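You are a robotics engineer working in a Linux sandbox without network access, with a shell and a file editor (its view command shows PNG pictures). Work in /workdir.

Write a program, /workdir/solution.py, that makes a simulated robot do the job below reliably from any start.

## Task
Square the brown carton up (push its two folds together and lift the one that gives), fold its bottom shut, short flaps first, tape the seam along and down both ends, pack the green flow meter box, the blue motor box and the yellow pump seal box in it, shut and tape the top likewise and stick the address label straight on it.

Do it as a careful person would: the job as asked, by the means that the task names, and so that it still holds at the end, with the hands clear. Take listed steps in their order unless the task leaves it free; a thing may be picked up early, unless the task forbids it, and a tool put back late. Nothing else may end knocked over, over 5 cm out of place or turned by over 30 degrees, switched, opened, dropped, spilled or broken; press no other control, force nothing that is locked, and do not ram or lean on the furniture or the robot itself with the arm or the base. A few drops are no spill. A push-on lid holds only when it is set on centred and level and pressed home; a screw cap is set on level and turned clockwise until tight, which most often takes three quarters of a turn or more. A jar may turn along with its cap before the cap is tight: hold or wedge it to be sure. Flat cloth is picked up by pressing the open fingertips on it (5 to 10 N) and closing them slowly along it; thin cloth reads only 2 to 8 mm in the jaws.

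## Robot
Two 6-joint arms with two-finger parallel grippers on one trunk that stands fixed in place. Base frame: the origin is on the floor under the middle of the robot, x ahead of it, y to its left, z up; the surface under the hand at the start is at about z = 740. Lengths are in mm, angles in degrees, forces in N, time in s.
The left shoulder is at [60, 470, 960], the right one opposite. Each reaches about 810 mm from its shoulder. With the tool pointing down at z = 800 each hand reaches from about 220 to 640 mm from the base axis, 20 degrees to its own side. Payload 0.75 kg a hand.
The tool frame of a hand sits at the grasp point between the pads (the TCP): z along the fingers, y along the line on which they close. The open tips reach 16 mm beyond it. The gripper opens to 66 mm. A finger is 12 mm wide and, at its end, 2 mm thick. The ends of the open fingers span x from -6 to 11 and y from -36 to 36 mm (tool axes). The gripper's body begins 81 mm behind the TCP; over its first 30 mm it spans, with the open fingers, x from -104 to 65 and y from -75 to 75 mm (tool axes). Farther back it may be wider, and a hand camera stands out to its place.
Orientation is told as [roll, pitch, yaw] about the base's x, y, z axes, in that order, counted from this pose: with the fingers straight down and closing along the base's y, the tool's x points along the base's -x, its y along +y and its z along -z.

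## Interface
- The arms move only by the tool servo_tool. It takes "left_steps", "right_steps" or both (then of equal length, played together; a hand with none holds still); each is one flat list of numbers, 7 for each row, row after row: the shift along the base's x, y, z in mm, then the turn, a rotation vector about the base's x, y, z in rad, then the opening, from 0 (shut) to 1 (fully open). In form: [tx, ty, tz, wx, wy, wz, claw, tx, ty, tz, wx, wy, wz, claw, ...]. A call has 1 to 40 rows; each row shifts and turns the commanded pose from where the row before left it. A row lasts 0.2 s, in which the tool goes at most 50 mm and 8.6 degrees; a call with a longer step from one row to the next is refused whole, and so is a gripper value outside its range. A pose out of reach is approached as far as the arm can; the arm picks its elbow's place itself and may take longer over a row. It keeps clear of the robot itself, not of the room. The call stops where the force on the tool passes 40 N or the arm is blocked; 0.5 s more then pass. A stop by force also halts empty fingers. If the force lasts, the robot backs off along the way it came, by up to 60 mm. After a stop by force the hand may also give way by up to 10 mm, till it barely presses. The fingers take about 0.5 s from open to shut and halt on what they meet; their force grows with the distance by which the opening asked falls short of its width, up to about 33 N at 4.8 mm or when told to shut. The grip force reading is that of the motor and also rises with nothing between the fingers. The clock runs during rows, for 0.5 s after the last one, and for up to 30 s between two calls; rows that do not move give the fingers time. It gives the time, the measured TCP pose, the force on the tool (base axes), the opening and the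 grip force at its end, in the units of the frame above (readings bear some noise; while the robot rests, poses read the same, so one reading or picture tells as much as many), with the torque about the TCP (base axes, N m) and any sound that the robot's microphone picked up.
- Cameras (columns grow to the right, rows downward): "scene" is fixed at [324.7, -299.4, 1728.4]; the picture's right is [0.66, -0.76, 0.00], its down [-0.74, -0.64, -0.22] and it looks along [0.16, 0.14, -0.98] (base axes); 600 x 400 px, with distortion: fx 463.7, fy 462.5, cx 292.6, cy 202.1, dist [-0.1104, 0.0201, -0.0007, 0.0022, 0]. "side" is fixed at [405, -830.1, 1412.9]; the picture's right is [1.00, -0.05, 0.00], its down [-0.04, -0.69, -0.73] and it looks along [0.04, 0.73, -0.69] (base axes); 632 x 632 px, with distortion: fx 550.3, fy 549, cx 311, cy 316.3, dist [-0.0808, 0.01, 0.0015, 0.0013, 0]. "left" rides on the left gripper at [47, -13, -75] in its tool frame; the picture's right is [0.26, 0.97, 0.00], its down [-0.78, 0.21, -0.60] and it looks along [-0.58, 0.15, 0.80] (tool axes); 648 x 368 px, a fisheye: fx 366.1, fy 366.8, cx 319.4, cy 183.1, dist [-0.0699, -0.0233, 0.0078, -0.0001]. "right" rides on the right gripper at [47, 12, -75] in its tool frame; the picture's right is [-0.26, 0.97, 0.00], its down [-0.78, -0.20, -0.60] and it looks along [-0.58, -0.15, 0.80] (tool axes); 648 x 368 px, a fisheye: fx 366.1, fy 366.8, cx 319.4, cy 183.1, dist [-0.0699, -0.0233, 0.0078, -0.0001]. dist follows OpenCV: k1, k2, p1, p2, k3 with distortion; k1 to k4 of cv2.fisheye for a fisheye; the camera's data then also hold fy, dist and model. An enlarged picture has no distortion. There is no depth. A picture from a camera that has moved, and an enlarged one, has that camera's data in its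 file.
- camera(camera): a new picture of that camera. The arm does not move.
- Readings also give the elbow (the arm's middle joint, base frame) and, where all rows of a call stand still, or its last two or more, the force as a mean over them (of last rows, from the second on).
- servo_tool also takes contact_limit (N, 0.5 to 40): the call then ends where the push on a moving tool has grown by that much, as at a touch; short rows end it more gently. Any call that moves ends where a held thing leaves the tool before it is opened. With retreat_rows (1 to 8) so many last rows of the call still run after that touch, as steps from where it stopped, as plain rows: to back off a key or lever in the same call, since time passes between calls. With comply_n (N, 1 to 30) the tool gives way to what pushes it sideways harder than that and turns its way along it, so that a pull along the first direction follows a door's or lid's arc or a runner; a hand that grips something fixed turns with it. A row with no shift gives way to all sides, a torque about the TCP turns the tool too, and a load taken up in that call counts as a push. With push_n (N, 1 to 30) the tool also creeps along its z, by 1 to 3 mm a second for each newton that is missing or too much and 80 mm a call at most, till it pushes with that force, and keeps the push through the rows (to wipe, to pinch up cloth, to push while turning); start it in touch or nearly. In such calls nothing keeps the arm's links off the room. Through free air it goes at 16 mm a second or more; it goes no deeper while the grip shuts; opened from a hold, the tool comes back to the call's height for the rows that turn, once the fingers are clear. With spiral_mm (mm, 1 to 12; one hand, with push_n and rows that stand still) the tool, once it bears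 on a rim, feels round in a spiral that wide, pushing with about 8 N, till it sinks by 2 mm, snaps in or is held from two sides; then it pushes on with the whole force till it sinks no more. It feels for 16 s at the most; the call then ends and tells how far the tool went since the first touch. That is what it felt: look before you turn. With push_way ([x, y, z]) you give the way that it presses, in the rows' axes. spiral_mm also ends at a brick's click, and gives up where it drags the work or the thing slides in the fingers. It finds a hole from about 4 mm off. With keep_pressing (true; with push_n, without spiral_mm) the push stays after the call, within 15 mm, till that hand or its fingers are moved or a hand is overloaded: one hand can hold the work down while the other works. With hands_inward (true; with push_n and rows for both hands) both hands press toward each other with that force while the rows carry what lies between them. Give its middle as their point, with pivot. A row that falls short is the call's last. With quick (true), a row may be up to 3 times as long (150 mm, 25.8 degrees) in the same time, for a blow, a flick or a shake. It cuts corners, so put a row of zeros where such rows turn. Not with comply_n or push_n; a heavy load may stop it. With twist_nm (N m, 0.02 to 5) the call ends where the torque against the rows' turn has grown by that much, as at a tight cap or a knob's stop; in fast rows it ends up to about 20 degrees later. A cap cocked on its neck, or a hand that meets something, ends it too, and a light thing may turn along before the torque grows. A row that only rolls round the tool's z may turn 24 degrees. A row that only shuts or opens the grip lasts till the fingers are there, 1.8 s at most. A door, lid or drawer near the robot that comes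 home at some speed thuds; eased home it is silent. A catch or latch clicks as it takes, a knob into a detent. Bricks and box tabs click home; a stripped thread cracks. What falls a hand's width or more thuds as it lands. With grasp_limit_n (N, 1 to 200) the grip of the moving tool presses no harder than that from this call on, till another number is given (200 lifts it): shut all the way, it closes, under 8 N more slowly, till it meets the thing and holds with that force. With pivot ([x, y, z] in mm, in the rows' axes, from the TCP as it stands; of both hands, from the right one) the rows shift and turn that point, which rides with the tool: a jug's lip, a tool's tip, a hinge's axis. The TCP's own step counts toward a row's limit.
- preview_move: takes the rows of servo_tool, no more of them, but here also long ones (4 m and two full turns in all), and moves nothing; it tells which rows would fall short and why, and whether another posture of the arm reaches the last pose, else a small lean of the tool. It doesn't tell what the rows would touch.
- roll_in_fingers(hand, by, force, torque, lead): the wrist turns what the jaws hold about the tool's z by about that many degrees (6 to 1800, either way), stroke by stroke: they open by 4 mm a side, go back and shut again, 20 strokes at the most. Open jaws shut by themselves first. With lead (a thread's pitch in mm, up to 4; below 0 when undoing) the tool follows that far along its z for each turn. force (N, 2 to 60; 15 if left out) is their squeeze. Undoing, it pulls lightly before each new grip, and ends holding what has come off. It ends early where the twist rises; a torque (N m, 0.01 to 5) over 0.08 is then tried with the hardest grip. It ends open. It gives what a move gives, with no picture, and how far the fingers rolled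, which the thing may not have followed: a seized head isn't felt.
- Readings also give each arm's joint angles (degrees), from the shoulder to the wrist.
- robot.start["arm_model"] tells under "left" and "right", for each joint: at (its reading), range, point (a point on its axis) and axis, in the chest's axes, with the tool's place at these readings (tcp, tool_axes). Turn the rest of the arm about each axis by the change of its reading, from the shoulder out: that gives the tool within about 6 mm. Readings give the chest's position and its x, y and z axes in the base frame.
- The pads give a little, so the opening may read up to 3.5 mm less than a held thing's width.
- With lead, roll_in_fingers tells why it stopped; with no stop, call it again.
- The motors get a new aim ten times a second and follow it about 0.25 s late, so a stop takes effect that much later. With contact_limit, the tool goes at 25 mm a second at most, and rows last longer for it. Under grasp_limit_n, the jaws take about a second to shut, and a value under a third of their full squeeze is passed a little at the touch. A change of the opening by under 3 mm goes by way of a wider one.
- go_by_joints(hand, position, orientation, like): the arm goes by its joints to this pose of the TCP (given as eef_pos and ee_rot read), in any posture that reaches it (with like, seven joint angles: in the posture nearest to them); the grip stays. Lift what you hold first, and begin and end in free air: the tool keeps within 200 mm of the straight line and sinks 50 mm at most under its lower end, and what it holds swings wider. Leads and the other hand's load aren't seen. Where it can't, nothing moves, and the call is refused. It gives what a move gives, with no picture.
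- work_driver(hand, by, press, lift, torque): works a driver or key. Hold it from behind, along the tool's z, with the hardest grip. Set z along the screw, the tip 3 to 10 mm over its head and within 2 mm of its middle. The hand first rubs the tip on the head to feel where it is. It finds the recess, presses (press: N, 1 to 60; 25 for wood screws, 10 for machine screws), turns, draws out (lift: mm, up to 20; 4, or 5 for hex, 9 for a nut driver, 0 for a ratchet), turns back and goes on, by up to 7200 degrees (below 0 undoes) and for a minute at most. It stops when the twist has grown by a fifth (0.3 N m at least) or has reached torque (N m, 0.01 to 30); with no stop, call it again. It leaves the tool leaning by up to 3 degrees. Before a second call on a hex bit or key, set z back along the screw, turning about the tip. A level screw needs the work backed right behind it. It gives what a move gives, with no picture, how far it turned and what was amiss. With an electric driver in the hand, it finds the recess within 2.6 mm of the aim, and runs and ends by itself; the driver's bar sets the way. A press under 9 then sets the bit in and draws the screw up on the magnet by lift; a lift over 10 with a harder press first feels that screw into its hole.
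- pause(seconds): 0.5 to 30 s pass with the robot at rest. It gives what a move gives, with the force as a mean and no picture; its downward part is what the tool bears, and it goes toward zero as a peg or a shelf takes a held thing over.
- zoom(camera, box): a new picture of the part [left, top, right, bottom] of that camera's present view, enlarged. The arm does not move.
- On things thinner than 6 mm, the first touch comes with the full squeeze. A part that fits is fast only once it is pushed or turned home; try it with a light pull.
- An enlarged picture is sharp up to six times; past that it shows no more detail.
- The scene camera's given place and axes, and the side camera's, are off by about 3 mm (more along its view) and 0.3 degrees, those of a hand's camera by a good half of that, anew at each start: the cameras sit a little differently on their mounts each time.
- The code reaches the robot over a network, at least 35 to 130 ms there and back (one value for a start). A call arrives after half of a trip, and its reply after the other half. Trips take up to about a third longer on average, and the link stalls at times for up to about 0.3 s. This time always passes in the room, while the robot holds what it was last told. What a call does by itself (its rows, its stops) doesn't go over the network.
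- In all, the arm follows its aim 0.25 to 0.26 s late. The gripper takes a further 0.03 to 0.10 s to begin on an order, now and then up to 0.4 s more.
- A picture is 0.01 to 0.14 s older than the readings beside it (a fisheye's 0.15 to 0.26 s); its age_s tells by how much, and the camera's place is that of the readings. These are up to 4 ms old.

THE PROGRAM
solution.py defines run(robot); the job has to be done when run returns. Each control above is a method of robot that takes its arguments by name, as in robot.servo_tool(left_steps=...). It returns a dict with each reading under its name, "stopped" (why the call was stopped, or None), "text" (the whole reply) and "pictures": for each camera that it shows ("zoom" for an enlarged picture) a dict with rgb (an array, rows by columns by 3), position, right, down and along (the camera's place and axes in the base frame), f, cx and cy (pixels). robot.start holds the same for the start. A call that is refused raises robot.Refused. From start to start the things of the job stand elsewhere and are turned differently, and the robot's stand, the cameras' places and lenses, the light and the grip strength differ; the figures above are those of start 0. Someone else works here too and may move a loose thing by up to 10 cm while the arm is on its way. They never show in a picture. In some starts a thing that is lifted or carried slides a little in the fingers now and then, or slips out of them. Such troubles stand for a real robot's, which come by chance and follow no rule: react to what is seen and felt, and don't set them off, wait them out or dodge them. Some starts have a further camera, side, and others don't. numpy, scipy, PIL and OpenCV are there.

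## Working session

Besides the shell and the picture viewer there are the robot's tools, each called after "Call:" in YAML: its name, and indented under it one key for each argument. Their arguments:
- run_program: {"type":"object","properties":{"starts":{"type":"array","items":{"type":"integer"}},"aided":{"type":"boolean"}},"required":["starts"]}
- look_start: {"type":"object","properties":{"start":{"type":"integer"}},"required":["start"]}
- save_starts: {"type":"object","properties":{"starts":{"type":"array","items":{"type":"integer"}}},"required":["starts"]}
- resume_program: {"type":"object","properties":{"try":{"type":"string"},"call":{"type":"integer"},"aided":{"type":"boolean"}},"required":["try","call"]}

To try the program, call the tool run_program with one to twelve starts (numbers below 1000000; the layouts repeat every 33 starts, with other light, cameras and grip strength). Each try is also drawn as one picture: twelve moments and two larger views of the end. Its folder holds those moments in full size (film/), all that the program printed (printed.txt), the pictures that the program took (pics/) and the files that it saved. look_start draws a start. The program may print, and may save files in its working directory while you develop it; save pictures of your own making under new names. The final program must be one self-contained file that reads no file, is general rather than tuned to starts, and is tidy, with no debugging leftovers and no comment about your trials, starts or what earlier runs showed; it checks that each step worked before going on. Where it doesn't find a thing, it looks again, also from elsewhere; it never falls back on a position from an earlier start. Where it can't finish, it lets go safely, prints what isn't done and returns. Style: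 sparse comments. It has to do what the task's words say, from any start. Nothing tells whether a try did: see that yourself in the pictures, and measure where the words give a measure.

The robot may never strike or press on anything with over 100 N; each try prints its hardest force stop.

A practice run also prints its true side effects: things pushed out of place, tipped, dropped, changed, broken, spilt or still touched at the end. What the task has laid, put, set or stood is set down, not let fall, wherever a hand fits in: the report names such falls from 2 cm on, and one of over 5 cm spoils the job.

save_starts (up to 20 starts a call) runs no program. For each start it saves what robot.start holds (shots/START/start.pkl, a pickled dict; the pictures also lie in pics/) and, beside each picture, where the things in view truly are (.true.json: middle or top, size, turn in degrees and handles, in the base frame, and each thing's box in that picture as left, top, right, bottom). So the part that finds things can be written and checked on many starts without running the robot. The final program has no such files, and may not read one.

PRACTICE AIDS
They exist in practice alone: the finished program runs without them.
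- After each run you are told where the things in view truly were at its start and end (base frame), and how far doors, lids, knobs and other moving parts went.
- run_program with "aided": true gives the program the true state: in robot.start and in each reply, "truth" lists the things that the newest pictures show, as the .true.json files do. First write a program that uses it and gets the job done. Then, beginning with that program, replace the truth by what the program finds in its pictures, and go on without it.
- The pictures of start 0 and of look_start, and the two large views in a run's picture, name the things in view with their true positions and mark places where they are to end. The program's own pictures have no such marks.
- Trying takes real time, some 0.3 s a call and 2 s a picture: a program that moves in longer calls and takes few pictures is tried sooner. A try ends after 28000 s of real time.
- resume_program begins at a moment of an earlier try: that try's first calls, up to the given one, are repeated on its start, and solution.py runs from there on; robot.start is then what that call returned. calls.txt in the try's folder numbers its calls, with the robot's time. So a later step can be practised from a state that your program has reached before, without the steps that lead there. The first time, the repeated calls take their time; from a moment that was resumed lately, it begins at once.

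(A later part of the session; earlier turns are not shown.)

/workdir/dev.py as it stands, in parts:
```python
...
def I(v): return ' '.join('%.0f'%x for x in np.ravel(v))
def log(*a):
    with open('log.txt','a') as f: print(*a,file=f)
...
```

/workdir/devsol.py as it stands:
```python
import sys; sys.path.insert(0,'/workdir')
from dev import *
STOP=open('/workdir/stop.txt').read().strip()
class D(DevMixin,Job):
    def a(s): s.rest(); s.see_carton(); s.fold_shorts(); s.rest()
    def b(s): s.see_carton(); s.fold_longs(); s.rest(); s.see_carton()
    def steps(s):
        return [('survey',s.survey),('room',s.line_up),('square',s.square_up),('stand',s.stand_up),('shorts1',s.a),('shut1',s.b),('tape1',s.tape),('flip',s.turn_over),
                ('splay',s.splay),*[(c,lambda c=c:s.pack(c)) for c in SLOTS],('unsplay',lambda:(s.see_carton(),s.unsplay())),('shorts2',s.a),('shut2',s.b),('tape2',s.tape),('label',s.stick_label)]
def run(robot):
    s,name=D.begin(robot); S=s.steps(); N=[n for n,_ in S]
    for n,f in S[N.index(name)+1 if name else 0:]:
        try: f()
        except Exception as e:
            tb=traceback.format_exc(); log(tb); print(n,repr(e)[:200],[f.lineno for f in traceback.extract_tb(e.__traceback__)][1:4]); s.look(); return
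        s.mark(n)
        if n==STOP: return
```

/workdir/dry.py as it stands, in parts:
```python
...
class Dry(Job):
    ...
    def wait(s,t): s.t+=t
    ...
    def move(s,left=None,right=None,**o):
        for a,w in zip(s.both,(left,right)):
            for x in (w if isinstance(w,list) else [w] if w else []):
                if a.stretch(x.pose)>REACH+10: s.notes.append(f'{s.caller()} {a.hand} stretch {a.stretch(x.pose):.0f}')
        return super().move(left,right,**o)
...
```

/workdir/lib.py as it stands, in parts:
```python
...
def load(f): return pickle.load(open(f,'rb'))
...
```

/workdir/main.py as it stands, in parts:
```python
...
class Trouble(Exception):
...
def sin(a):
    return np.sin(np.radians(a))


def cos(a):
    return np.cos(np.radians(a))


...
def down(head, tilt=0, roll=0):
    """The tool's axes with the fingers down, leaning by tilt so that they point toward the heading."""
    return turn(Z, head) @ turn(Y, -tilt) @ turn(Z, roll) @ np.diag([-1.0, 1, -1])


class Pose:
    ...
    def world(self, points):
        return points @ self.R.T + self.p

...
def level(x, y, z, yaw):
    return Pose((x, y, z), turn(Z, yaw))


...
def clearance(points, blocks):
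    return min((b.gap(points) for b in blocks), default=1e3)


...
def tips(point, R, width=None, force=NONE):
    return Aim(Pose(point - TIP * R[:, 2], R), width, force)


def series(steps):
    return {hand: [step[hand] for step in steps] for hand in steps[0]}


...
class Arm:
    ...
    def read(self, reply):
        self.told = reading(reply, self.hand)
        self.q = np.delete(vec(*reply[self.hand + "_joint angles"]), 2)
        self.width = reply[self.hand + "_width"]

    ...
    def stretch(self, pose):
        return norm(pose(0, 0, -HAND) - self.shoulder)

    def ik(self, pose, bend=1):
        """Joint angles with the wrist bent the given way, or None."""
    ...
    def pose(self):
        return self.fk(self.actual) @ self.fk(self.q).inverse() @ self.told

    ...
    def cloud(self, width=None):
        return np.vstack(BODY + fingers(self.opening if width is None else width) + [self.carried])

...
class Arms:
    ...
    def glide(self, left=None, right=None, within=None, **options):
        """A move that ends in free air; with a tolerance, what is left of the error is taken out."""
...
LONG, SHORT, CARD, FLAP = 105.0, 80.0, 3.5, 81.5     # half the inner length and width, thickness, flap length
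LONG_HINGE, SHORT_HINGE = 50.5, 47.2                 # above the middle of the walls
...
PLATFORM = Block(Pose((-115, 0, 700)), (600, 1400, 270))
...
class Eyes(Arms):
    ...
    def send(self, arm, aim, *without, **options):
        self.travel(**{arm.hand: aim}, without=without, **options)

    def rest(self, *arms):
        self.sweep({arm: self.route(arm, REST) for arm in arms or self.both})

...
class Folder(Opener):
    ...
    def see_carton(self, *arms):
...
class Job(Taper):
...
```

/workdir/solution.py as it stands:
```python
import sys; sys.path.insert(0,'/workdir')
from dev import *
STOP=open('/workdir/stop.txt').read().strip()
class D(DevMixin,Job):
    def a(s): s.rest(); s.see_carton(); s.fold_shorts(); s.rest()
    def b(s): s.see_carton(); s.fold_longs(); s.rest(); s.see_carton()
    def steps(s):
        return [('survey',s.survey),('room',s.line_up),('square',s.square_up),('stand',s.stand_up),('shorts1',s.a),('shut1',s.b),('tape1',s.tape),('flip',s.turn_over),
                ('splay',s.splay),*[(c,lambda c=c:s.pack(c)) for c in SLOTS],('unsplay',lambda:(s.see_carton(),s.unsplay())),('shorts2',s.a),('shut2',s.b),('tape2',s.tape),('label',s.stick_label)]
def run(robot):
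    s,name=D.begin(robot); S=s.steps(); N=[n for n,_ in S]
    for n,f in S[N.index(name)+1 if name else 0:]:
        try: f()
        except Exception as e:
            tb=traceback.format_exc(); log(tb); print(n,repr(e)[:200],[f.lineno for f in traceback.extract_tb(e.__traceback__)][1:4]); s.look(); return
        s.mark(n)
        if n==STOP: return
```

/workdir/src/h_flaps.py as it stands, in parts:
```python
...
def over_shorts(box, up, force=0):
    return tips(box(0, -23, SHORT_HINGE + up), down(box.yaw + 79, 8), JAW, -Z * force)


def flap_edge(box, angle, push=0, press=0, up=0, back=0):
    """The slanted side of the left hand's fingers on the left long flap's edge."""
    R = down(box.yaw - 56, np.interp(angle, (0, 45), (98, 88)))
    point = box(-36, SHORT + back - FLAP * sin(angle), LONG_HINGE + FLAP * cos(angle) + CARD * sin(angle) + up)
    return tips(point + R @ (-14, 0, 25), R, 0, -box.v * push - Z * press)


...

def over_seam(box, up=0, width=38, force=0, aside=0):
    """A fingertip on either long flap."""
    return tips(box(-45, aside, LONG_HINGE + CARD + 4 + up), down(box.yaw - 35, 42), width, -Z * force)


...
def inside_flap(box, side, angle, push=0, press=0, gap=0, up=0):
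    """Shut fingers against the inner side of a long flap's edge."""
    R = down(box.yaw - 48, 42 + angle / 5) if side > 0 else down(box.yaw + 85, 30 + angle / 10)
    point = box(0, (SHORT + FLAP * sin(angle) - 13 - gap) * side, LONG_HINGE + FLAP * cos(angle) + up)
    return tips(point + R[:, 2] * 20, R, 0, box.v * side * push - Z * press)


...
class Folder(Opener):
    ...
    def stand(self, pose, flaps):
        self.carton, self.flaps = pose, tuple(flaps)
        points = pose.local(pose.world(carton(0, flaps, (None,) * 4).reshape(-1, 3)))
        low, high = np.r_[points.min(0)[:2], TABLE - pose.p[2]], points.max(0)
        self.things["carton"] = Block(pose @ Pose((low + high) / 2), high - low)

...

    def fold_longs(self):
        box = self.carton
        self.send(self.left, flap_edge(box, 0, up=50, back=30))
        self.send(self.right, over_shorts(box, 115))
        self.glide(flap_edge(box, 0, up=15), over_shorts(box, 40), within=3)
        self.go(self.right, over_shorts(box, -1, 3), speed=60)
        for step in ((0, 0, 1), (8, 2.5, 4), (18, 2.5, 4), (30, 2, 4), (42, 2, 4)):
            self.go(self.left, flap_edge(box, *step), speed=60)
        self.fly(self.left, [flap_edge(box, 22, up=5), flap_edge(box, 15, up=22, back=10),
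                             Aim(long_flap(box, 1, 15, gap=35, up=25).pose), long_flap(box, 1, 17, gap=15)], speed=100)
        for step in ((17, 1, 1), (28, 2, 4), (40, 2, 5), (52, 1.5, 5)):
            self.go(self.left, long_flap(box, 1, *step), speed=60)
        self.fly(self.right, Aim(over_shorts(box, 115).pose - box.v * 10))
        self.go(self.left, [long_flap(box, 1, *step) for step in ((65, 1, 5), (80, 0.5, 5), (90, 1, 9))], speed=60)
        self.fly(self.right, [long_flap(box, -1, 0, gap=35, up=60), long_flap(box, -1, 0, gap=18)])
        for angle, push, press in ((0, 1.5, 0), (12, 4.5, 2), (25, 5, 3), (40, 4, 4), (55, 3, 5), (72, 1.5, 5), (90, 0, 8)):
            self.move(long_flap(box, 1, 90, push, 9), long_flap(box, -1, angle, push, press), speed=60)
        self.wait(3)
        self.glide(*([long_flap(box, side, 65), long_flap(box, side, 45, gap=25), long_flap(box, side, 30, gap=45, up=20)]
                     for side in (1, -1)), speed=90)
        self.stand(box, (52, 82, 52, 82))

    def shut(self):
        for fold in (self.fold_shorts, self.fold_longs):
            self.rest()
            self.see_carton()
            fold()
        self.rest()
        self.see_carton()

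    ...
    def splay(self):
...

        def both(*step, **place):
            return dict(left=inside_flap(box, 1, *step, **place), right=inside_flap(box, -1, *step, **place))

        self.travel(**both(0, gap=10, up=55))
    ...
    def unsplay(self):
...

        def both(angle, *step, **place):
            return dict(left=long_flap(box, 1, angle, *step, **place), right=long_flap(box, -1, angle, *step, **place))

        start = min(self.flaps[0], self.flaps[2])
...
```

```bash
cd /workdir && ls runs | tail -12 && W=200 ./rl 066 27 'fold_longs|MARK|fold_shorts' && W=200 ./rl 067 27 'fold_longs|MARK' && cat exp_long.py | head -60
```

```text
061_start6
062_start0
062_start11
062_start3
062_start5
063_start0
064_start0
065_start0
066_start11
066_start27
066_start3
067_start27
== 066_start27
MARK survey 48 t 60
MARK room 65 t 84
MARK square 99 t 145
MARK stand 108 t 166
#112 175s fold_shorts:1475 L 274 -61 1057 e -1 -1 4 r1 w0 f13 | R 522 -184 1059 e -3 1 0 r1 w0 f16 | c 400 -124 871 y150 t90 lw=89 
#113 176s fold_shorts:1476 L 280 -64 997 e 2 1 1 r1 w0 f5 | R 516 -180 999 e 1 -2 -2 r1 w0 f19 | c 400 -124 871 y150 t90 lw=89 
#114 177s fold_shorts:1478 L 296 -73 997 e 1 1 0 r0 w0 f18 F 1 -1 0 | R 500 -171 999 e -1 2 -0 r1 w0 f19 F -1 1 0 | c 398 -122 872 y151 t90 lb=6 lw=88 rb=4 
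#115 178s fold_shorts:1478 L 310 -81 995 e -0 1 0 r1 w0 f20 F 3 -2 -1 | R 487 -164 997 e -3 0 -3 r1 w0 f21 F -3 2 -1 | c 400 -126 871 y150 t90 lb=21 lw=86 rb=15 
#116 179s fold_shorts:1478 L 327 -91 986 e -1 -1 1 r1 w0 f20 F 3 -2 -3 | R 470 -154 988 e 0 -3 -2 r0 w0 f18 F -3 2 -3 | c 400 -128 871 y149 t90 lb=36 lw=86 rb=34 
#117 180s fold_shorts:1478 L 342 -100 967 e -1 -1 2 r1 w0 f15 F 2 -1 -4 | R 456 -146 969 e -1 -2 -1 r0 w0 f9 F -2 1 -4 | c 400 -128 871 y149 t90 lb=59 lw=86 rb=58 
#118 181s fold_shorts:1478 L 349 -104 939 e -1 1 -3 r0 w0 f8 F 0 -0 -5 | R 451 -143 940 e -2 -1 -1 r1 w0 f8 F -0 0 -5 | c 400 -127 871 y148 t90 lb=87 lw=88 rb=93 
#119 182s fold_shorts:1478 L 341 -99 919 e -3 4 -6 r1 w0 f17 F -2 1 -5 | R 461 -149 919 e -2 -3 -4 r1 w0 f16 F 2 -1 -5 | c 401 -128 871 y148 t90 lb=112 lw=88 rb=123 
#120 183s fold_shorts:1478 L 328 -91 909 e 0 4 -5 r1 w0 f27 F -5 3 -4 | R 475 -157 909 e 2 -6 -2 r1 w0 f15 F 5 -3 -4 | c 398 -125 871 y148 t90 lb=141 lw=88 rb=140 
#122 191s fold_shorts:1480 L 349 -104 969 e 1 0 -4 r0 w0 f24 | R 451 -143 970 e 0 -1 -1 r0 w0 f6 | c 398 -126 871 y148 t90 lb=84 lw=88 rb=84 
#123 193s fold_shorts:1481 L 349 -104 1054 e 0 1 -4 r0 w0 f6 | R 451 -143 1055 e 0 -2 1 r1 w0 f18 | c 398 -126 871 y148 t90 lb=84 lw=88 rb=84 
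#127 206s fold_longs:1486 L 426 -21 1069 e -2 3 -1 r0 w0 f12 | c 398 -126 871 y148 t90 lb=84 lw=88 rb=84 
#128 210s fold_longs:1487 R 385 -148 1050 e -4 1 -2 r1 w66 f15 | c 398 -126 871 y148 t90 lb=84 lw=88 rb=84 
#129 211s fold_longs:1488 L 410 -47 1034 e 1 0 1 r0 w0 f11 | R 385 -148 975 e 2 -1 2 r0 w66 f5 | c 398 -126 871 y148 t90 lb=84 lw=88 rb=84 
#130 212s fold_longs:1489 R 385 -148 934 e 0 -1 2 r1 w66 f14 F 0 0 -3 | c 398 -126 871 y148 t90 lb=90 lw=88 rb=90 
#131 213s fold_longs:1491 L 410 -47 1019 e 0 0 7 r1 w0 f8 F 0 0 -1 | c 398 -126 871 y148 t90 lb=90 lw=88 rb=90 
#132 214s fold_longs:1491 L 404 -57 1019 e -1 -2 6 r1 w0 f9 F -1 -2 -4 | c 398 -126 871 y148 t90 fb=9 lb=90 lw=88 rb=90 
#133 215s fold_longs:1491 L 397 -69 1016 e -0 -1 6 r1 w0 f11 F -1 -2 -4 | c 398 -126 871 y148 t90 fb=17 lb=90 lw=88 rb=90 
#134 216s fold_longs:1491 L 389 -83 1009 e 0 0 5 r1 w0 f12 F -1 -2 -4 | c 398 -126 871 y148 t90 fb=28 lb=90 lw=88 rb=90 
#135 217s fold_longs:1491 L 382 -96 999 e -1 -0 4 r1 w0 f11 F -1 -2 -4 | c 396 -126 871 y148 t90 fb=40 lb=90 lw=88 rb=90 
#136 220s fold_longs:1492 L 408 -25 999 e -0 -0 1 r0 w0 f4 | c 396 -126 871 y148 t90 fb=17 lb=90 lw=88 rb=90 
#137 221s fold_longs:1495 L 400 -37 995 e -4 -1 -2 r1 w0 f15 F -1 -1 -1 | c 396 -126 871 y148 t90 fb=18 lb=90 lw=88 rb=90 
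#138 222s fold_longs:1495 L 394 -47 992 e -2 1 -5 r1 w0 f13 F -1 -2 -4 | c 396 -126 871 y148 t90 fb=27 lb=90 lw=88 rb=90 
#139 223s fold_longs:1495 L 388 -56 986 e -0 3 -4 r1 w0 f15 F -1 -2 -5 | c 396 -128 871 y148 t90 bt=2 fb=35 lb=90 lw=88 rb=90 
#140 224s fold_longs:1495 L 383 -65 977 e 2 3 1 r1 w0 f14 F -1 -1 -5 | c 394 -131 871 y148 t90 bb=3 bt=5 fb=42 lb=90 lw=88 rb=90 
#141 226s fold_longs:1496 R 380 -157 1050 e 0 -0 -1 r1 w66 f6 | c 394 -132 871 y148 t90 bt=6 fb=43 ft=-3 lb=89 lw=88 rb=87 
#142 228s fold_longs:1497 L 374 -80 941 e -1 2 2 r0 w0 f16 F 0 0 -10 | c 396 -129 871 y148 t90 bt=3 fb=90 lb=90 lw=88 rb=90 
#143 230s fold_longs:1498 R 360 -238 997 e -0 0 -1 r0 w0 f5 | c 396 -129 871 y148 t90 bt=3 fb=90 lb=90 lw=88 rb=90 
#144 231s fold_longs:1500 L 374 -80 941 e -3 1 2 r0 w0 f15 F -0 -1 -10 | R 369 -223 997 e -0 1 0 r0 w0 f9 F 1 1 0 | c 396 -128 871 y148 t90 bt=2 fb=90 lb=90 lw=88 rb=90 
#145 232s fold_longs:1500 L 374 -80 941 e -9 -3 2 r1 w0 f16 F -1 -2 -10 | R 376 -211 998 e -0 1 -3 r0 w0 f12 F 2 4 -3 | c 400 -122 871 y148 t90 bb=6 bt=-3 fb=90 ft=6 lb=90 lw=88 rb=90 
#146 233s fold_longs:1500 L 374 -80 941 e -10 -3 -1 r1 w0 f13 F -1 -2 -10 | R 383 -200 995 e -2 1 -6 r0 w0 f13 F 2 4 -4 | c 407 -111 871 y148 t90 bb=5 fb=90 ft=8 lb=90 lw=88 rb=90 
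#147 234s fold_longs:1500 L 374 -80 941 e -7 0 -2 r1 w0 f15 F -1 -1 -10 | R 391 -187 988 e -2 -2 -2 r1 w0 f13 F 2 3 -4 | c 410 -106 870 y148 t90 bb=13 bt=-4 fb=90 ft=11 lb=90 lw=88 rb=90 
#148 235s fold_longs:1500 L 374 -80 941 e -2 4 -6 r1 w0 f12 F -0 -1 -10 | R 396 -178 980 e -1 -3 -2 r0 w0 f14 F 1 1 -5 | c 415 -98 870 y149 t89 bb=14 bt=-8 fb=90 ft=17 lb=90 lw=88 rb=93 
#149 236s fold_longs:1500 L 374 -80 941 e -1 5 -7 r1 w0 f14 F -0 -0 -10 | R 402 -169 964 e 1 -2 4 r1 w0 f13 F 1 1 -5 | c 416 -96 869 y149 t89 bb=30 bt=-5 fb=90 ft=18 lb=90 lw=88 rb=94 
#150 237s fold_longs:1500 L 374 -80 941 e -1 5 -7 r2 w0 f11 F 0 0 -10 | R 406 -163 943 e 1 -0 10 r1 w0 f20 F 0 0 -8 | c 416 -96 869 y149 t89 bb=55 bt=-5 fb=90 ft=18 lb=90 lw=88 rb=94 
#152 243s fold_longs:1502 L 414 -15 1033 e -1 1 -3 r1 w0 f6 | R 365 -228 1035 e -0 -1 2 r1 w0 f9 | c 422 -88 871 y149 t90 bb=29 fb=51 ft=7 lb=89 lw=88 rb=88 
MARK shut1 156 t 249
== 067_start27
MARK shorts1 126 t 201
#129 208s fold_longs:1490 L 429 -22 1069 e -1 0 -1 r0 w0 f12 | c 399 -126 871 y148 t90 lb=84 lw=88 rb=84 
#130 212s fold_longs:1491 R 386 -148 1050 e -3 2 -2 r1 w66 f14 | c 399 -126 871 y148 t90 lb=84 lw=88 rb=84 
#131 213s fold_longs:1492 L 413 -47 1034 e 0 1 3 r0 w0 f12 | R 386 -148 975 e 2 -0 1 r0 w66 f4 | c 399 -126 871 y148 t90 lb=84 lw=88 rb=84 
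#132 214s fold_longs:1492 L 413 -47 1034 e 1 0 -1 r0 w0 f13 | c 399 -126 871 y148 t90 lb=84 lw=88 rb=84 
#133 215s fold_longs:1493 R 386 -148 934 e -1 -1 3 r0 w66 f10 F 0 0 -3 | c 399 -126 871 y148 t90 lb=90 lw=88 rb=89 
#134 216s fold_longs:1495 L 413 -47 1019 e 0 1 6 r0 w0 f7 F 0 0 -1 | c 399 -126 871 y148 t90 lb=90 lw=88 rb=89 
#135 217s fold_longs:1495 L 407 -57 1019 e -1 -1 5 r0 w0 f11 F -1 -2 -4 | c 399 -126 871 y148 t90 fb=8 lb=90 lw=88 rb=89 
#136 218s fold_longs:1495 L 399 -70 1016 e -0 -0 5 r0 w0 f8 F -1 -2 -4 | c 398 -128 871 y148 t90 fb=17 lb=90 lw=88 rb=90 
#137 219s fold_longs:1495 L 391 -83 1009 e 0 1 5 r0 w0 f12 F -1 -2 -4 | c 398 -128 871 y148 t90 fb=27 lb=90 lw=88 rb=90 
#138 220s fold_longs:1495 L 384 -96 999 e -0 -0 4 r0 w0 f11 F -1 -2 -4 | c 398 -128 871 y148 t90 fb=40 lb=90 lw=88 rb=90 
#139 223s fold_longs:1496 L 432 -3 984 e -1 1 0 r0 w66 f4 | c 398 -127 871 y148 t90 fb=17 lb=90 lw=88 rb=90 
#140 224s fold_longs:1499 L 425 -16 979 e -3 -1 -3 r1 w66 f15 F -1 -1 -1 | c 398 -127 871 y148 t90 fb=18 lb=90 lw=88 rb=90 
#141 225s fold_longs:1499 L 419 -24 977 e 1 4 -7 r1 w66 f15 F -1 -2 -4 | c 396 -129 872 y148 t90 bt=3 fb=23 lb=90 lw=88 rb=90 
#142 226s fold_longs:1499 L 413 -33 971 e 4 7 -8 r1 w66 f15 F -1 -2 -5 | c 394 -134 871 y148 t90 bb=6 bt=7 fb=27 lb=90 lw=88 rb=90 
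#143 227s fold_longs:1499 L 408 -41 964 e 5 8 -4 r1 w66 f17 F -1 -1 -5 | c 393 -136 871 y148 t90 bb=7 bt=9 fb=37 lb=90 lw=88 rb=90 
#144 228s fold_longs:1500 R 381 -157 1050 e -2 -2 -1 r0 w66 f6 | c 380 -160 871 y153 t90 fb=17 lb=88 lw=88 rb=86 
#145 230s fold_longs:1501 L 400 -55 931 e -8 7 -24 r3 w66 f5 F -1 -1 -9 | c 374 -174 871 y155 t90 fb=17 lb=88 lw=88 rb=85 
#146 232s fold_longs:1502 R 360 -238 999 e 1 1 3 r0 w0 f6 | c 374 -174 872 y155 t90 fb=17 lb=88 lw=88 rb=84 
#147 233s fold_longs:1504 L 400 -55 931 e -11 6 -27 r4 w66 f5 F -1 -1 -9 | R 370 -222 999 e -0 1 -2 r0 w0 f10 F 1 1 0 | c 374 -176 872 y155 t90 fb=17 lb=88 lw=88 rb=83 
#148 234s fold_longs:1504 L 400 -55 931 e -25 -3 -27 r4 w66 f12 F -2 -4 -9 | R 377 -211 1000 e -2 3 -4 r0 w0 f10 F 2 4 -2 | c 366 -184 871 y159 t90 fb=17 lb=88 lw=88 rb=83 
#149 235s fold_longs:1504 L 400 -55 931 e -27 -5 -26 r4 w66 f10 F -3 -4 -9 | R 384 -199 997 e -2 3 -5 r0 w0 f10 F 3 4 -3 | c 364 -186 871 y160 t90 fb=17 lb=88 lw=88 rb=83 
#150 236s fold_longs:1504 L 400 -55 931 e -24 -3 -26 r4 w66 f15 F -2 -3 -9 | R 392 -186 989 e -3 2 -8 r1 w0 f9 F 2 3 -4 | c 364 -186 871 y160 t90 fb=17 lb=88 lw=88 rb=83 
#151 237s fold_longs:1504 L 400 -55 931 e -19 -1 -26 r4 w66 f7 F -2 -3 -9 | R 399 -175 978 e -4 -1 -10 r1 w0 f10 F 2 3 -5 | c 364 -186 871 y160 t90 fb=17 lb=88 lw=88 rb=83 
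#152 238s fold_longs:1504 L 400 -55 931 e -12 4 -26 r4 w66 f3 F -1 -1 -9 | R 405 -167 962 e -5 -2 -10 r1 w0 f9 F 1 1 -5 | c 364 -186 871 y160 t90 fb=17 lb=88 lw=88 rb=83 
#153 239s fold_longs:1504 L 400 -55 931 e -5 9 -27 r4 w66 f5 F 0 0 -9 | R 408 -162 943 e -9 -5 -16 r2 w0 f5 F 0 0 -8 | c 364 -186 871 y160 t90 fb=17 lb=93 lw=88 rb=83 
#155 245s fold_longs:1506 L 439 7 1018 e 1 1 -2 r0 w66 f5 | R 366 -227 1037 e -0 -1 -2 r0 w0 f10 | c 364 -186 871 y159 t90 fb=17 lb=88 lw=88 rb=83 
MARK shut1 159 t 251
import sys; sys.path.insert(0,'/workdir')
from ex import *
def run(robot):
    b=Bot(robot); b.cam('scene'); b.last=b.r.pause(seconds=.5)
    def pic(n): b.zoom_at('side',[400,-120,930],230,n)
    def errs(): print('       e',*[(b.pose(h)[0]-b.cmd[h][0]).round() for h in SH])
    c,u,v=box(b)
    def go(tag,L=None,R=None,**k):
        b.path({h:[w] for h,w in (('left',L),('right',R)) if w},**k); bshow(b,tag); errs()
    p,R,g=edge(c,u,0,0,0,40)
    b.path({'left':[(p+v*60+Z*20,down(-88,60),0),(p,R)],'right':[holdshort(c,u,110),holdshort(c,u,40)]})
    go('hold',edge(c,u,0,0,0,15),holdshort(c,u,-6),v=60)
    for x in ((0,0,1),(8,2.5,4),(18,2.5,4),(30,2,4),(42,2,4)): go(x[0],edge(c,u,*x),v=60)
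    b.path({'left':[edge(c,u,22,0,0,5),edge(c,u,15,0,0,22,back=10),face(c,u,15,gap=35,up=30),face(c,u,17,gap=15)]},v=100); bshow(b,'rest')
    for x in ((17,1,1),(28,2,4),(40,2,5),(52,1.5,5)): go(x[0],face(c,u,*x),v=60)
    pic('a')
    go('out',None,holdshort(c,u,110,-35))
    b.path({'left':[face(c,u,*x) for x in ((65,1,5),(80,.5,5),(90,0,10))]},v=60); bshow(b,90); errs()
    b.mark('one')
    c,u,v=box(b); k=dict(h='right',du=25); c0=c
    b.path({'right':[face(c,u,0,gap=35,up=60,**k),face(c,u,0,gap=18,**k)]})
    L=b.cmd['left'][0]
    for x in ((0,1.5,0),(12,4.5,3),(25,4.5,4),(40,3,4),(52,1.5,5),(70,1,5),(90,0,8)): go(x[0],(L-v*3*x[1],),face(c,u,*x,**k),v=60)
    pic('c')
    b.last=b.r.pause(seconds=3)
    b.path({'left':[face(c,u,65,du=-25),face(c,u,45,gap=25)],'right':[face(c,u,65,**k),face(c,u,45,gap=25,**k)]},v=80); bshow(b,'rest')
    b.mark('two')
```

View /workdir/start0/pics/000_side.png

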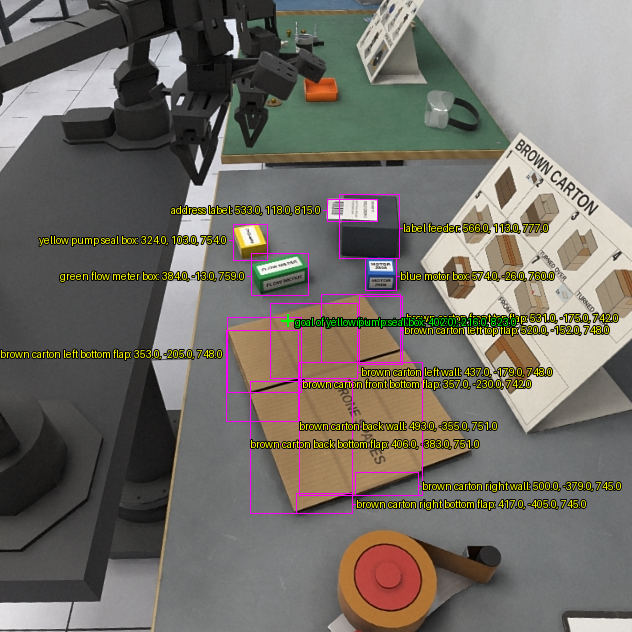

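```bash
cd /workdir && cat dry.py && ls st | tail -30 && cat > t11.py <<'E'
from dev import *
st=pickle.load(open('shots/27/start.pkl','rb'))
class R: start=st
j=Job(R)
for z in (872,794):
  box=level(400,-125,z,-30)
  for hd in (90,100,116,130):
    for ang,tilt in ((0,98),(45,88),(62,78)):
        R_=down(box.yaw+hd,tilt)
        p=box(30,-(SHORT-FLAP*sin(ang)),LONG_HINGE+FLAP*cos(ang))
        a=tips(p+R_@(-14,0,25),R_,0)
        q=j.right.ik(a.pose)
        print(z,hd,ang,None if q is None else I(q), '%.0f'%j.right.stretch(a.pose), '%.0f'%clearance(a.pose.world(j.right.cloud(0)),[PLATFORM]))
  for ang,tilt in ((0,98),(45,88),(62,78)):
        R_=down(box.yaw-56,tilt)
        p=box(-36,(SHORT-FLAP*sin(ang)),LONG_HINGE+FLAP*cos(ang))
        a=tips(p+R_@(-14,0,25),R_,0); q=j.left.ik(a.pose)
        print('L',z,ang,None if q is None else I(q), '%.0f'%j.left.stretch(a.pose))
E
./py t11.py
```

```text
from dev import *
import dev
LAY=pickle.load(open('/workdir/lay.pkl','rb'))
def parts(a):
    n=[('rail',(-22,28,-76,76,-110,-78)),('cube',(28,62,-24,24,-96,-74)),('mount',(-119,-70,-27,27,-138,-92)),('arm',(-70,-22,-20,20,-138,-115)),('wrist',(-33,33,-33,33,-230,-110))]
    o={k:Block(a.pose@Pose(np.reshape(v,(3,2)).mean(1)),np.diff(np.reshape(v,(3,2))).ravel()) for k,v in n}; w=a.opening/2
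    for z in (4,-20,-44,-66):
        t=min(1,(16-z)/72)
        for sg in(1,-1): o[f'fin{z}{sg}']=Block(a.pose@Pose((0,sg*(w+1+14*t),z)),(12+44*t,2+28*t,24))
    if len(a.carried) and a.weight:
        G=a.pose@a.gunpose; o.update({k:Block(G@p.pose,p.size*(.9,.9,1)) for k,p in GUN_PARTS.items()})
    return o
def hands(a,b):
    A,B=parts(a),parts(b); PA={k:v.points() for k,v in A.items()}; PB={k:v.points() for k,v in B.items()}
    return min((min(A[i].gap(PB[j]),B[j].gap(PA[i])),f':{i[:5]}/{j[:5]}') for i in A for j in B if norm(A[i].pose.p-B[j].pose.p)<200) if any(norm(x.pose.p-y.pose.p)<200 for x in A.values() for y in B.values()) else (99,'')
class Fake:
    Refused=ValueError
    def __init__(s,k): s.start=pickle.load(open(f'/workdir/shots/{k}/start.pkl','rb'))
class Dry(Job):
    verbose=False
    def setup(s,k):
        s.right.gunpose=GUN_GRASP.inverse(); s.k=k; s.t=0; s.notes=[]; s.lay=LAY[k]; s.picks=''
    def caller(s):
        st=sys._getframe(2)
        while st.f_back and st.f_code.co_name in('move','go','glide','fly','sweep','travel','send','grip','rest','play','hop'): st=st.f_back
        return f'{st.f_code.co_name}:{st.f_lineno}'
    def play(s,tracks,**o):
        n=len(next(iter(tracks.values()))); s.t+=n*.2+.6; worst={}
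        for i in range(n):
            for a,t in tracks.items():
                a.command(t[i][0],t[i][2]); a.q=t[i][0]; a.told=a.fk(a.q); a.width=a.opening=t[i][1]
            if i%2 and i<n-1: continue
            for a in tracks:
                P=a.pose.world(a.cloud()); b=s.left if a is s.right else s.right
                G={k:x.gap(P) for k,x in {**s.things,'plat':PLATFORM,'back':BACK,'table':TABLE_TOP}.items() if k!='unknown'}
                
                if norm(a.pose.p-b.pose.p)<450 and os.environ.get('H'):
                    g,nm=hands(a,b); G['hand'+nm]=g-6
                for k,g in G.items(): worst[a.hand[0]+'-'+k]=min(g,worst.get(a.hand[0]+'-'+k,1e3))
        c=s.caller(); f=c.split(':')[0]
        bad={k:round(g) for k,g in worst.items() if g<2 and not('carton' in k and f not in('pick','take_gun','return_gun','bend_wrist','clear_space','carry','pack','line_up','shut')) and not('table' in k and g>-2.5)
             and not(f in('pick','put','release','slide') and k[2:] in BOXES and (g>-2 or n==2)) and not(f in('take_gun','return_gun') and k[2:]=='handle')}
        if bad: s.notes.append(f'{c} {bad}')
        if s.verbose: print(c,n,*[f'{a.hand[0]} {I(a.pose.p)} q {I(a.q)} |' for a in tracks],bad or '')
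        s.heard='snap' if f=='tape' and s.carton.local(s.right.pose(*s.right.nose))[0]<-215 else ''
        return True
    def grip(s,a,w):
        super().grip(a,w); f=sys._getframe(1); n=f.f_code.co_name
        if n=='pick': s.picks+=f" {a.hand[0].upper()}{f.f_locals['colour'][0]}{pitch_of(f.f_locals['grasp']):.0f}"
        return {'pick':lambda:girth(f.f_locals['box'],f.f_locals['grasp'])-1.5,'take_gun':lambda:22,'stand_up':lambda:3}.get(n,lambda:w)()
    def hop(s,a,q): a.q=q; a.told=a.fk(q); a.anchor()
    def wait(s,t): s.t+=t
    def look(s,*a): return []
    def search(s,finder,where,what): return {'the tape gun':getattr(s,'gun',None)}[what]
    def see_box(s,c,v): return s.things[c]
    def see_gun(s,*a): pass
    def see_carton(s,*a): pass
    def see_lying(s,*angles,arms=()):
        s.angle=18 if angles==(FLAT,18) else 87 if 86 in angles else FLAT; s.things['carton']=lying_block(s.base,s.angle)
    def survey(s):
        L=s.lay; s.rest(); s.base=level(*L['flat'][:2],TABLE,L['flat'][2]); s.see_lying(FLAT); s.edge=283; s.things.update(L['boxes'])
        s.lay_gun(L['gun'] or level(470,-620,769,10)); s.lay_label(L['label'])
    def plan_packing(s,c):
        p=super().plan_packing(c)
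        if p: s.picks+=' [%.0f]'%min(s.fits(s.right,p.place@p.grasp+Z*up,s.obstacles(c,'carton')+panels(s.carton,s.flaps),p.opening) for up in(0,25,50))
        return p
    def put(s,a,place,*r):
        s.picks+='>'+I(place.p[:2]).replace(' ',','); super().put(a,place,*r)
    def move(s,left=None,right=None,**o):
        for a,w in zip(s.both,(left,right)):
            for x in (w if isinstance(w,list) else [w] if w else []):
                if a.stretch(x.pose)>REACH+10: s.notes.append(f'{s.caller()} {a.hand} stretch {a.stretch(x.pose):.0f}')
        return super().move(left,right,**o)
    def slide(s,w,f):
        s.picks+=' slide'+''.join(h[0] for h in w); super().slide(w,f)
    def dragx(s):
        s.picks+=' drag'; super().drag()
if __name__=='__main__':
    ks=[int(a) for a in sys.argv[1:]] or range(33); Dry.verbose=bool(os.environ.get('V'))
    for k in ks:
        s=Dry(Fake(k)); s.setup(k); t0=time.time(); end='ok'
        for name,step in s.steps():
            try: step()
            except Trouble as e: end=f'{name}: {e} @ {traceback.extract_tb(e.__traceback__)[1].name}:{[f.lineno for f in traceback.extract_tb(e.__traceback__)[1:4]]}'; break
        op=getattr(s,'opening_place',s.base)
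        print(k,f'{s.t:.0f}s',I([*op.p[:2],op.yaw,s.unease(op)]),s.picks[:150],'=>',end); 
        for n in list(dict.fromkeys(s.notes))[:int(os.environ.get('N',8))]: print('     ',n)
75.9_248.5_301.5_1053.3_250.3_-328.1_1051.7.pkl
78.9_382.4_158.5_960.9_471.7_-327.5_1094.5.pkl
79.3_378.0_157.4_964.0_469.9_-326.1_1093.0.pkl
79.8_379.3_160.1_964.6_469.9_-328.1_1093.8.pkl
8.0_381.3_-34.6_897.9_249.2_-328.1_1054.0.pkl
8.3_379.5_-35.6_898.2_251.6_-329.6_1052.4.pkl
82.5_338.9_176.7_1091.3_532.6_-355.7_1072.2.pkl
82.9_338.5_177.7_1092.1_532.7_-352.6_1069.6.pkl
83.3_339.0_177.7_1095.7_531.8_-355.1_1069.9.pkl
83.8_301.4_148.3_1048.5_347.0_-184.9_1033.6.pkl
84.0_378.7_44.4_915.5_462.7_-220.8_1094.8.pkl
84.2_310.9_581.0_1047.0_316.1_-591.0_1047.8.pk2
85.2_455.8_301.3_1068.0_463.7_-234.0_974.8.pkl
85.8_454.2_304.6_1068.0_464.2_-233.4_970.9.pkl
85.9_331.6_199.4_1054.0_462.4_-230.6_1074.1.pkl
86.0_456.5_302.8_1071.9_465.0_-234.8_970.8.pkl
86.3_379.1_44.5_916.1_427.2_-195.2_1141.8.pkl
9.5_414.8_279.9_1023.2_290.7_-154.6_1051.7.pkl
9.6_414.7_281.8_1021.5_289.8_-155.5_1052.9.pkl
90.4_569.2_335.6_1083.0_491.1_-163.8_1051.5.pkl
91.1_569.9_335.6_1085.9_493.1_-162.4_1055.0.pkl
91.3_566.3_337.1_1087.4_492.6_-164.2_1051.1.pkl
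92.0_461.8_230.6_1082.5_448.1_-188.7_977.1.pkl
92.9_463.0_230.2_1084.4_448.0_-186.0_976.1.pkl
93.0_459.2_232.2_1086.3_447.7_-187.6_974.6.pkl
97.1_301.5_239.8_1099.2_544.4_-333.2_1121.6.pkl
98.2_299.4_242.1_1102.2_544.1_-332.3_1117.7.pkl
98.2_300.8_241.0_1100.8_545.0_-331.6_1122.7.pkl
99.0_331.4_199.5_1053.9_399.3_-212.9_1008.1.pkl
99.3_329.4_-83.0_894.8_475.7_-149.2_906.7.pkl
872 90 0 23 7 142 141 74 -161 251 135
872 90 45 29 12 132 143 57 -159 301 160
872 90 62 31 12 127 138 44 -153 321 179
872 100 0 17 10 137 126 78 -154 275 152
872 100 45 24 14 127 126 62 -150 321 180
872 100 62 27 14 123 120 51 -143 339 187
872 116 0 13 16 127 108 87 -145 322 184
872 116 45 20 20 117 106 73 -139 365 199
872 116 62 22 20 114 99 63 -133 380 201
872 130 0 11 22 117 96 95 -138 368 200
872 130 45 18 26 106 94 83 -133 409 214
872 130 62 20 26 103 87 75 -128 422 215
L 872 0 43 35 92 129 60 -141 463
L 872 45 50 37 86 125 46 -137 481
L 872 62 52 37 83 112 36 -125 493
794 90 0 None 254 77
794 90 45 29 26 132 147 70 -168 300 106
794 90 62 31 25 128 145 55 -165 317 122
794 100 0 17 27 137 128 88 -167 277 104
794 100 45 24 28 127 131 71 -162 320 134
794 100 62 27 27 124 128 58 -157 336 142
794 116 0 13 30 127 108 91 -158 324 134
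794 116 45 20 32 117 110 77 -152 364 157
794 116 62 22 31 114 105 66 -146 377 164
794 130 0 11 34 116 95 96 -150 369 153
794 130 45 18 37 107 95 84 -144 409 176
794 130 62 20 36 104 90 75 -139 419 181
L 794 0 43 45 91 133 66 -149 464
L 794 45 50 46 86 132 52 -147 480
L 794 62 52 46 83 123 40 -138 490
```

```bash
cd /workdir && python3 - <<'E'
import re
p='src/h_flaps.py'; s=open(p).read()
a=s.index('def flap_edge'); b=s.index('def over_seam')
s=s[:a]+'''def flap_edge(box, side, angle, push=0, press=0, up=0, back=0):
    """The slanted side of level fingers on the edge of the left (side 1) or right (side -1) long flap."""
    R = down(box.yaw + (-56 if side > 0 else 116), np.interp(angle, (0, 45, 62), (98, 88, 78)))
    point = box(-36 * side, (SHORT + back - FLAP * sin(angle)) * side, LONG_HINGE + FLAP * cos(angle) + CARD * sin(angle) + up)
    return tips(point + R @ (-14, 0, 25), R, 0, -box.v * side * push - Z * press)


def long_flap(box, side, angle, push=0, press=0, gap=0, up=0):
    """Shut fingertips on the face of a long flap."""
    normal = box.v * side * cos(angle) + Z * sin(angle)
    point = box(-28 * side, (SHORT - 62 * sin(angle)) * side, LONG_HINGE + 62 * cos(angle) + up) + normal * (CARD + 4 + gap)
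    R = down(box.yaw - 56, 47) if side > 0 else down(box.yaw + 95, 36)
    return tips(point, R, 0, -box.v * side * push - Z * press)


def on_longs(where, box, *step, **place):
    return dict(left=where(box, 1, *step, **place), right=where(box, -1, *step, **place))


'''+s[b:]
a=s.index('    def fold_longs'); b=s.index('    def shut(self)')
s=s[:a]+'''    def crease_longs(self):
        """Bends the long flaps in by their edges, the first while the right hand holds the short ones down."""
        box, (left, right) = self.carton, self.both
        steps = ((0, 0, 1), (8, 2.5, 4), (18, 2.5, 4), (30, 2, 4), (42, 2, 4), (52, 1.5, 4.5), (62, 1, 4.5))
        self.send(left, flap_edge(box, 1, 0, up=50, back=30))
        self.send(right, over_shorts(box, 115))
        self.glide(flap_edge(box, 1, 0, up=15), over_shorts(box, 40), within=3)
        self.go(right, over_shorts(box, -1, 3), speed=60)
        for step in steps[:5]:
            self.go(left, flap_edge(box, 1, *step), speed=60)
        self.fly(right, [Aim(over_shorts(box, 115).pose - box.v * 10), Aim(over_shorts(box, 130).pose - box.v * 80)])
        for step in steps[5:]:
            self.go(left, flap_edge(box, 1, *step), speed=60)
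        self.fly(right, [flap_edge(box, -1, 0, up=50, back=20), flap_edge(box, -1, 0, up=15)], within=3)
        for step in steps:
            self.go(right, flap_edge(box, -1, *step), speed=60)
        self.wait(2)
        self.glide(**series([on_longs(flap_edge, box, 38, up=5), on_longs(flap_edge, box, 28, up=22, back=10),
                             on_longs(long_flap, box, 30, gap=35, up=25)]), speed=100)
        self.stand(box, (32, 86, 32, 86))

    def press_longs(self):
        box = self.carton
        self.glide(**on_longs(long_flap, box, 32, gap=15), within=3)
        for step in ((32, 1, 1), (44, 1.5, 2), (56, 2, 4), (68, 1.5, 6), (80, 1, 6.5), (90, 0, 7.5)):
            self.move(**on_longs(long_flap, box, *step), speed=60)
        self.wait(3)
        self.glide(**series([on_longs(long_flap, box, 65), on_longs(long_flap, box, 45, gap=25),
                             on_longs(long_flap, box, 30, gap=45, up=20)]), speed=90)
        self.stand(box, (52, 86, 52, 86))

    def fold_longs(self):
        self.crease_longs()
        self.press_longs()

'''+s[b:]
s=s.replace('''        box = self.carton

        def both(*step, **place):
            return dict(left=inside_flap(box, 1, *step, **place), right=inside_flap(box, -1, *step, **place))

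''','''        box = self.carton

        def both(*step, **place):
            return on_longs(inside_flap, box, *step, **place)

''').replace('''        def both(angle, *step, **place):
            return dict(left=long_flap(box, 1, angle, *step, **place), right=long_flap(box, -1, angle, *step, **place))
''','''        def both(*step, **place):
            return on_longs(long_flap, box, *step, **place)
''')
open(p,'w').write(s)
E
./mk; echo tape1 > stop.txt; cp devsol.py solution.py; ls st/*.pk2; H=1 ./py chk.py 201 2>&1 | tail -12; H=1 N=12 ./py dry.py 27
```

```text
st/109.7_314.8_587.4_1045.3_316.9_-589.3_1048.1.pk2
st/133.8_317.8_586.2_1044.4_320.1_-590.2_1048.5.pk2
st/145.2_315.6_586.1_1043.7_315.6_-588.7_1046.2.pk2
st/157.6_326.7_594.2_1047.5_310.1_-594.9_1044.1.pk2
st/158.3_310.7_589.3_1044.8_319.1_-589.0_1044.4.pk2
st/166.2_313.6_586.4_1042.8_359.2_-195.0_1056.5.pk2
st/169.2_321.0_590.0_1044.9_316.1_-595.5_1044.4.pk2
st/172.3_317.5_587.6_1046.2_321.6_-588.2_1045.5.pk2
st/193.1_316.3_587.7_1045.7_363.1_-190.0_1062.3.pk2
st/201.4_315.6_586.3_1043.1_315.6_-591.4_1046.0.pk2
st/221.3_309.2_588.2_1045.6_314.9_-585.1_1042.3.pk2
st/242.9_308.4_588.1_1045.4_357.8_-190.6_1053.0.pk2
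st/248.6_315.7_586.9_1045.6_316.5_-589.3_1046.4.pk2
st/250.8_315.0_585.9_1044.4_315.5_-590.1_1046.5.pk2
st/295.4_314.1_589.3_1043.7_320.8_-591.7_1047.6.pk2
st/327.5_310.6_585.5_1042.4_316.2_-584.1_1044.9.pk2
st/51.0_316.5_588.5_1047.4_317.9_-589.3_1041.2.pk2
st/51.4_318.3_588.7_1049.9_319.2_-590.4_1041.7.pk2
st/53.1_317.7_587.7_1042.3_319.0_-589.8_1045.8.pk2
st/53.9_316.5_587.7_1044.7_320.9_-590.5_1046.7.pk2
st/55.0_317.0_588.9_1042.9_321.1_-591.0_1045.3.pk2
st/55.5_311.0_586.9_1043.4_318.0_-585.5_1044.5.pk2
st/55.9_326.4_595.9_1047.7_311.6_-597.2_1045.3.pk2
st/56.4_311.2_586.4_1043.5_318.4_-584.9_1043.8.pk2
st/58.4_316.6_588.6_1048.1_316.2_-589.0_1043.8.pk2
st/59.3_321.5_588.7_1041.4_316.2_-589.5_1046.1.pk2
st/59.6_317.7_588.6_1046.1_317.8_-588.7_1045.5.pk2
st/60.0_318.0_585.7_1039.1_316.3_-590.3_1046.7.pk2
st/63.1_316.0_586.0_1046.8_318.0_-593.8_1044.7.pk2
st/84.2_310.9_581.0_1047.0_316.1_-591.0_1047.8.pk2
t
152.6
crease_longs:1497 {'l-hand:fin4-/fin-6': -5}
crease_longs:1498 {'r-hand:fin-4/fin4-': -3}
27 692s 420 -150 -90 0  slidelr Lg22>323,134 [10] Rg22>454,-110 Lb14>323,152 [6] Rb30>383,-69 Ly6>323,152 [2] Ry30>407,-172 => ok
      crease_longs:1497 {'l-hand:fin4-/fin-6': -5}
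      crease_longs:1498 {'r-hand:fin-4/fin4-': -3}
      tape:1689 {'r-plat': -3}
      stick_label:1712 {'l-label': -2}
```

```bash
cd /workdir && python3 - <<'E'
p='devsol.py'; s=open(p).read()
s=s.replace("s.fold_longs(); s.rest(); s.see_carton()","s.fold_longs(); s.rest(); s.see_carton(); s.need_shut()")
s=s.replace("    def steps(s):","""    def need_shut(s):
        T=s.robot.fresh; e='top' if s.upright else 'bottom'; a=[T[k+' '+e+' flap']['now'] for k in('front','back') if k+' '+e+' flap' in T]
        log('FLAPS',I(s.flaps),'true',a)
        if a and min(a)<40: raise Trouble('not shut')
    def steps(s):""")
open(p,'w').write(s)
E
echo flip > stop.txt; cp devsol.py solution.py; ./py chk.py 201 2>&1 | tail -5
```

```text
FLAPS 52 86 52 86 true []
t
182.4
```

Call:
resume_program:
  try: "067_start27"
  call: 126
  aided: true

```text
start 27: the program ran to its end; ended at 337 s after 92 calls; force stops 0; side effects: pk carton front bottom is still touched; pk gun is still touched; picture: runs/068_start27/film.png
truly, at the start (base frame, mm): brown carton middle [480.0, -80.0, 742.0], turned -90.0 degrees; green flow meter box middle [431.0, 215.0, 759.0], turned 76.0 degrees; brown carton inside top [435.0, -80.0, 823.0], turned -90.0 degrees; blue motor box middle [554.0, 81.0, 760.0], turned 123.0 degrees; yellow pump seal box middle [335.0, 253.0, 754.0], turned -42.0 degrees; address label middle [568.0, 210.0, 815.0], turned -90.0 degrees; brown carton left bottom flap middle [393.0, -55.0, 748.0], turned to 0.0 degrees (shut 90.0, open 0.0); brown carton front bottom flap middle [389.0, -80.0, 742.0], turned to 0.0 degrees (shut 90.0, open 0.0); brown carton back bottom flap middle [389.0, -240.0, 751.0], turned to 0.0 degrees (shut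 90.0, open 0.0); label feeder middle [601.0, 210.0, 777.0], turned -90.0 degrees; brown carton right bottom flap middle [393.0, -265.0, 745.0], turned to -0.0 degrees (shut 90.0, open 0.0); brown carton left wall middle [480.0, -55.0, 748.0], turned to 2.0 degrees (shut 90.0, open 0.0); brown carton back wall middle [480.0, -240.0, 751.0], turned to 178.0 degrees (shut 90.0, open 0.0); brown carton right wall middle [480.0, -265.0, 745.0], turned to 2.0 degrees (shut 90.0, open 0.0); brown carton left top flap middle [567.0, -55.0, 748.0], turned to 0.0 degrees (shut 90.0, open 0.0); brown carton front top flap middle [571.0, -80.0, 742.0], turned to 0.0 degrees (shut 90.0, open 0.0)
truly, at the end (base frame, mm): brown carton middle [436.0, -61.0, 871.0], turned 149.0 degrees; green flow meter box middle [431.0, 215.0, 759.0], turned 76.0 degrees; brown carton inside top [394.0, -130.0, 916.0], turned 149.0 degrees; blue motor box middle [554.0, 81.0, 760.0], turned 123.0 degrees; yellow pump seal box middle [335.0, 253.0, 754.0], turned -42.0 degrees; address label middle [568.0, 210.0, 815.0], turned -90.0 degrees; brown carton front bottom flap middle [415.0, -95.0, 922.0], turned to 90.3 degrees (shut 90.0, open 0.0); brown carton left bottom flap middle [450.0, -164.0, 918.0], turned to 90.0 degrees (shut 90.0, open 0.0); red tape gun middle [91.0, 64.0, 1045.0], turned -31.0 degrees; brown carton left wall middle [484.0, -186.0, 871.0], turned to 89.3 degrees (shut 90.0, open 0.0); brown carton back bottom flap middle [366.0, -173.0, 948.0], turned to 50.6 degrees (shut 90.0, open 0.0); brown carton right bottom flap middle [336.0, -96.0, 918.0], turned to 90.0 degrees (shut 90.0, open 0.0); brown carton back wall middle [349.0, -199.0, 871.0], turned to 90.7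 degrees (shut 90.0, open 0.0); brown carton front top flap middle [435.0, -62.0, 780.0], turned to 2.6 degrees (shut 90.0, open 0.0); brown carton right wall middle [302.0, -74.0, 871.0], turned to 89.3 degrees (shut 90.0, open 0.0); brown carton left top flap middle [484.0, -186.0, 784.0], turned to -0.0 degrees (shut 90.0, open 0.0)
truly, parts that move: brown carton left bottom flap turns from 90 (shut) to 0 (open) degrees: 0 at the start, 0 to 141 on the way, 90 at the end; brown carton front bottom flap turns from 90 (shut) to 0 (open) degrees: 0 at the start, -1.7 to 90.3 on the way, 90.3 at the end; brown carton back bottom flap turns from 90 (shut) to 0 (open) degrees: 0 at the start, -1.5 to 90.3 on the way, 50.6 at the end; brown carton right bottom flap turns from 90 (shut) to 0 (open) degrees: -0 at the start, -0 to 139.9 on the way, 90 at the end; brown carton left wall turns from 90 (shut) to 0 (open) degrees: 2 at the start, 2 to 89.5 on the way, 89.3 at the end; brown carton back wall turns from 90 (shut) to 0 (open) degrees: 178 at the start, 90.5 to 178 on the way, 90.7 at the end; brown carton right wall turns from 90 (shut) to 0 (open) degrees: 2 at the start, 2 to 89.5 on the way, 89.3 at the end; brown carton left top flap turns from 90 (shut) to 0 (open) degrees: 0 at the start, 0 to 0 on the way, -0 at the end
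tape1 Trouble('the tape does not come off the gun') [1693]
```

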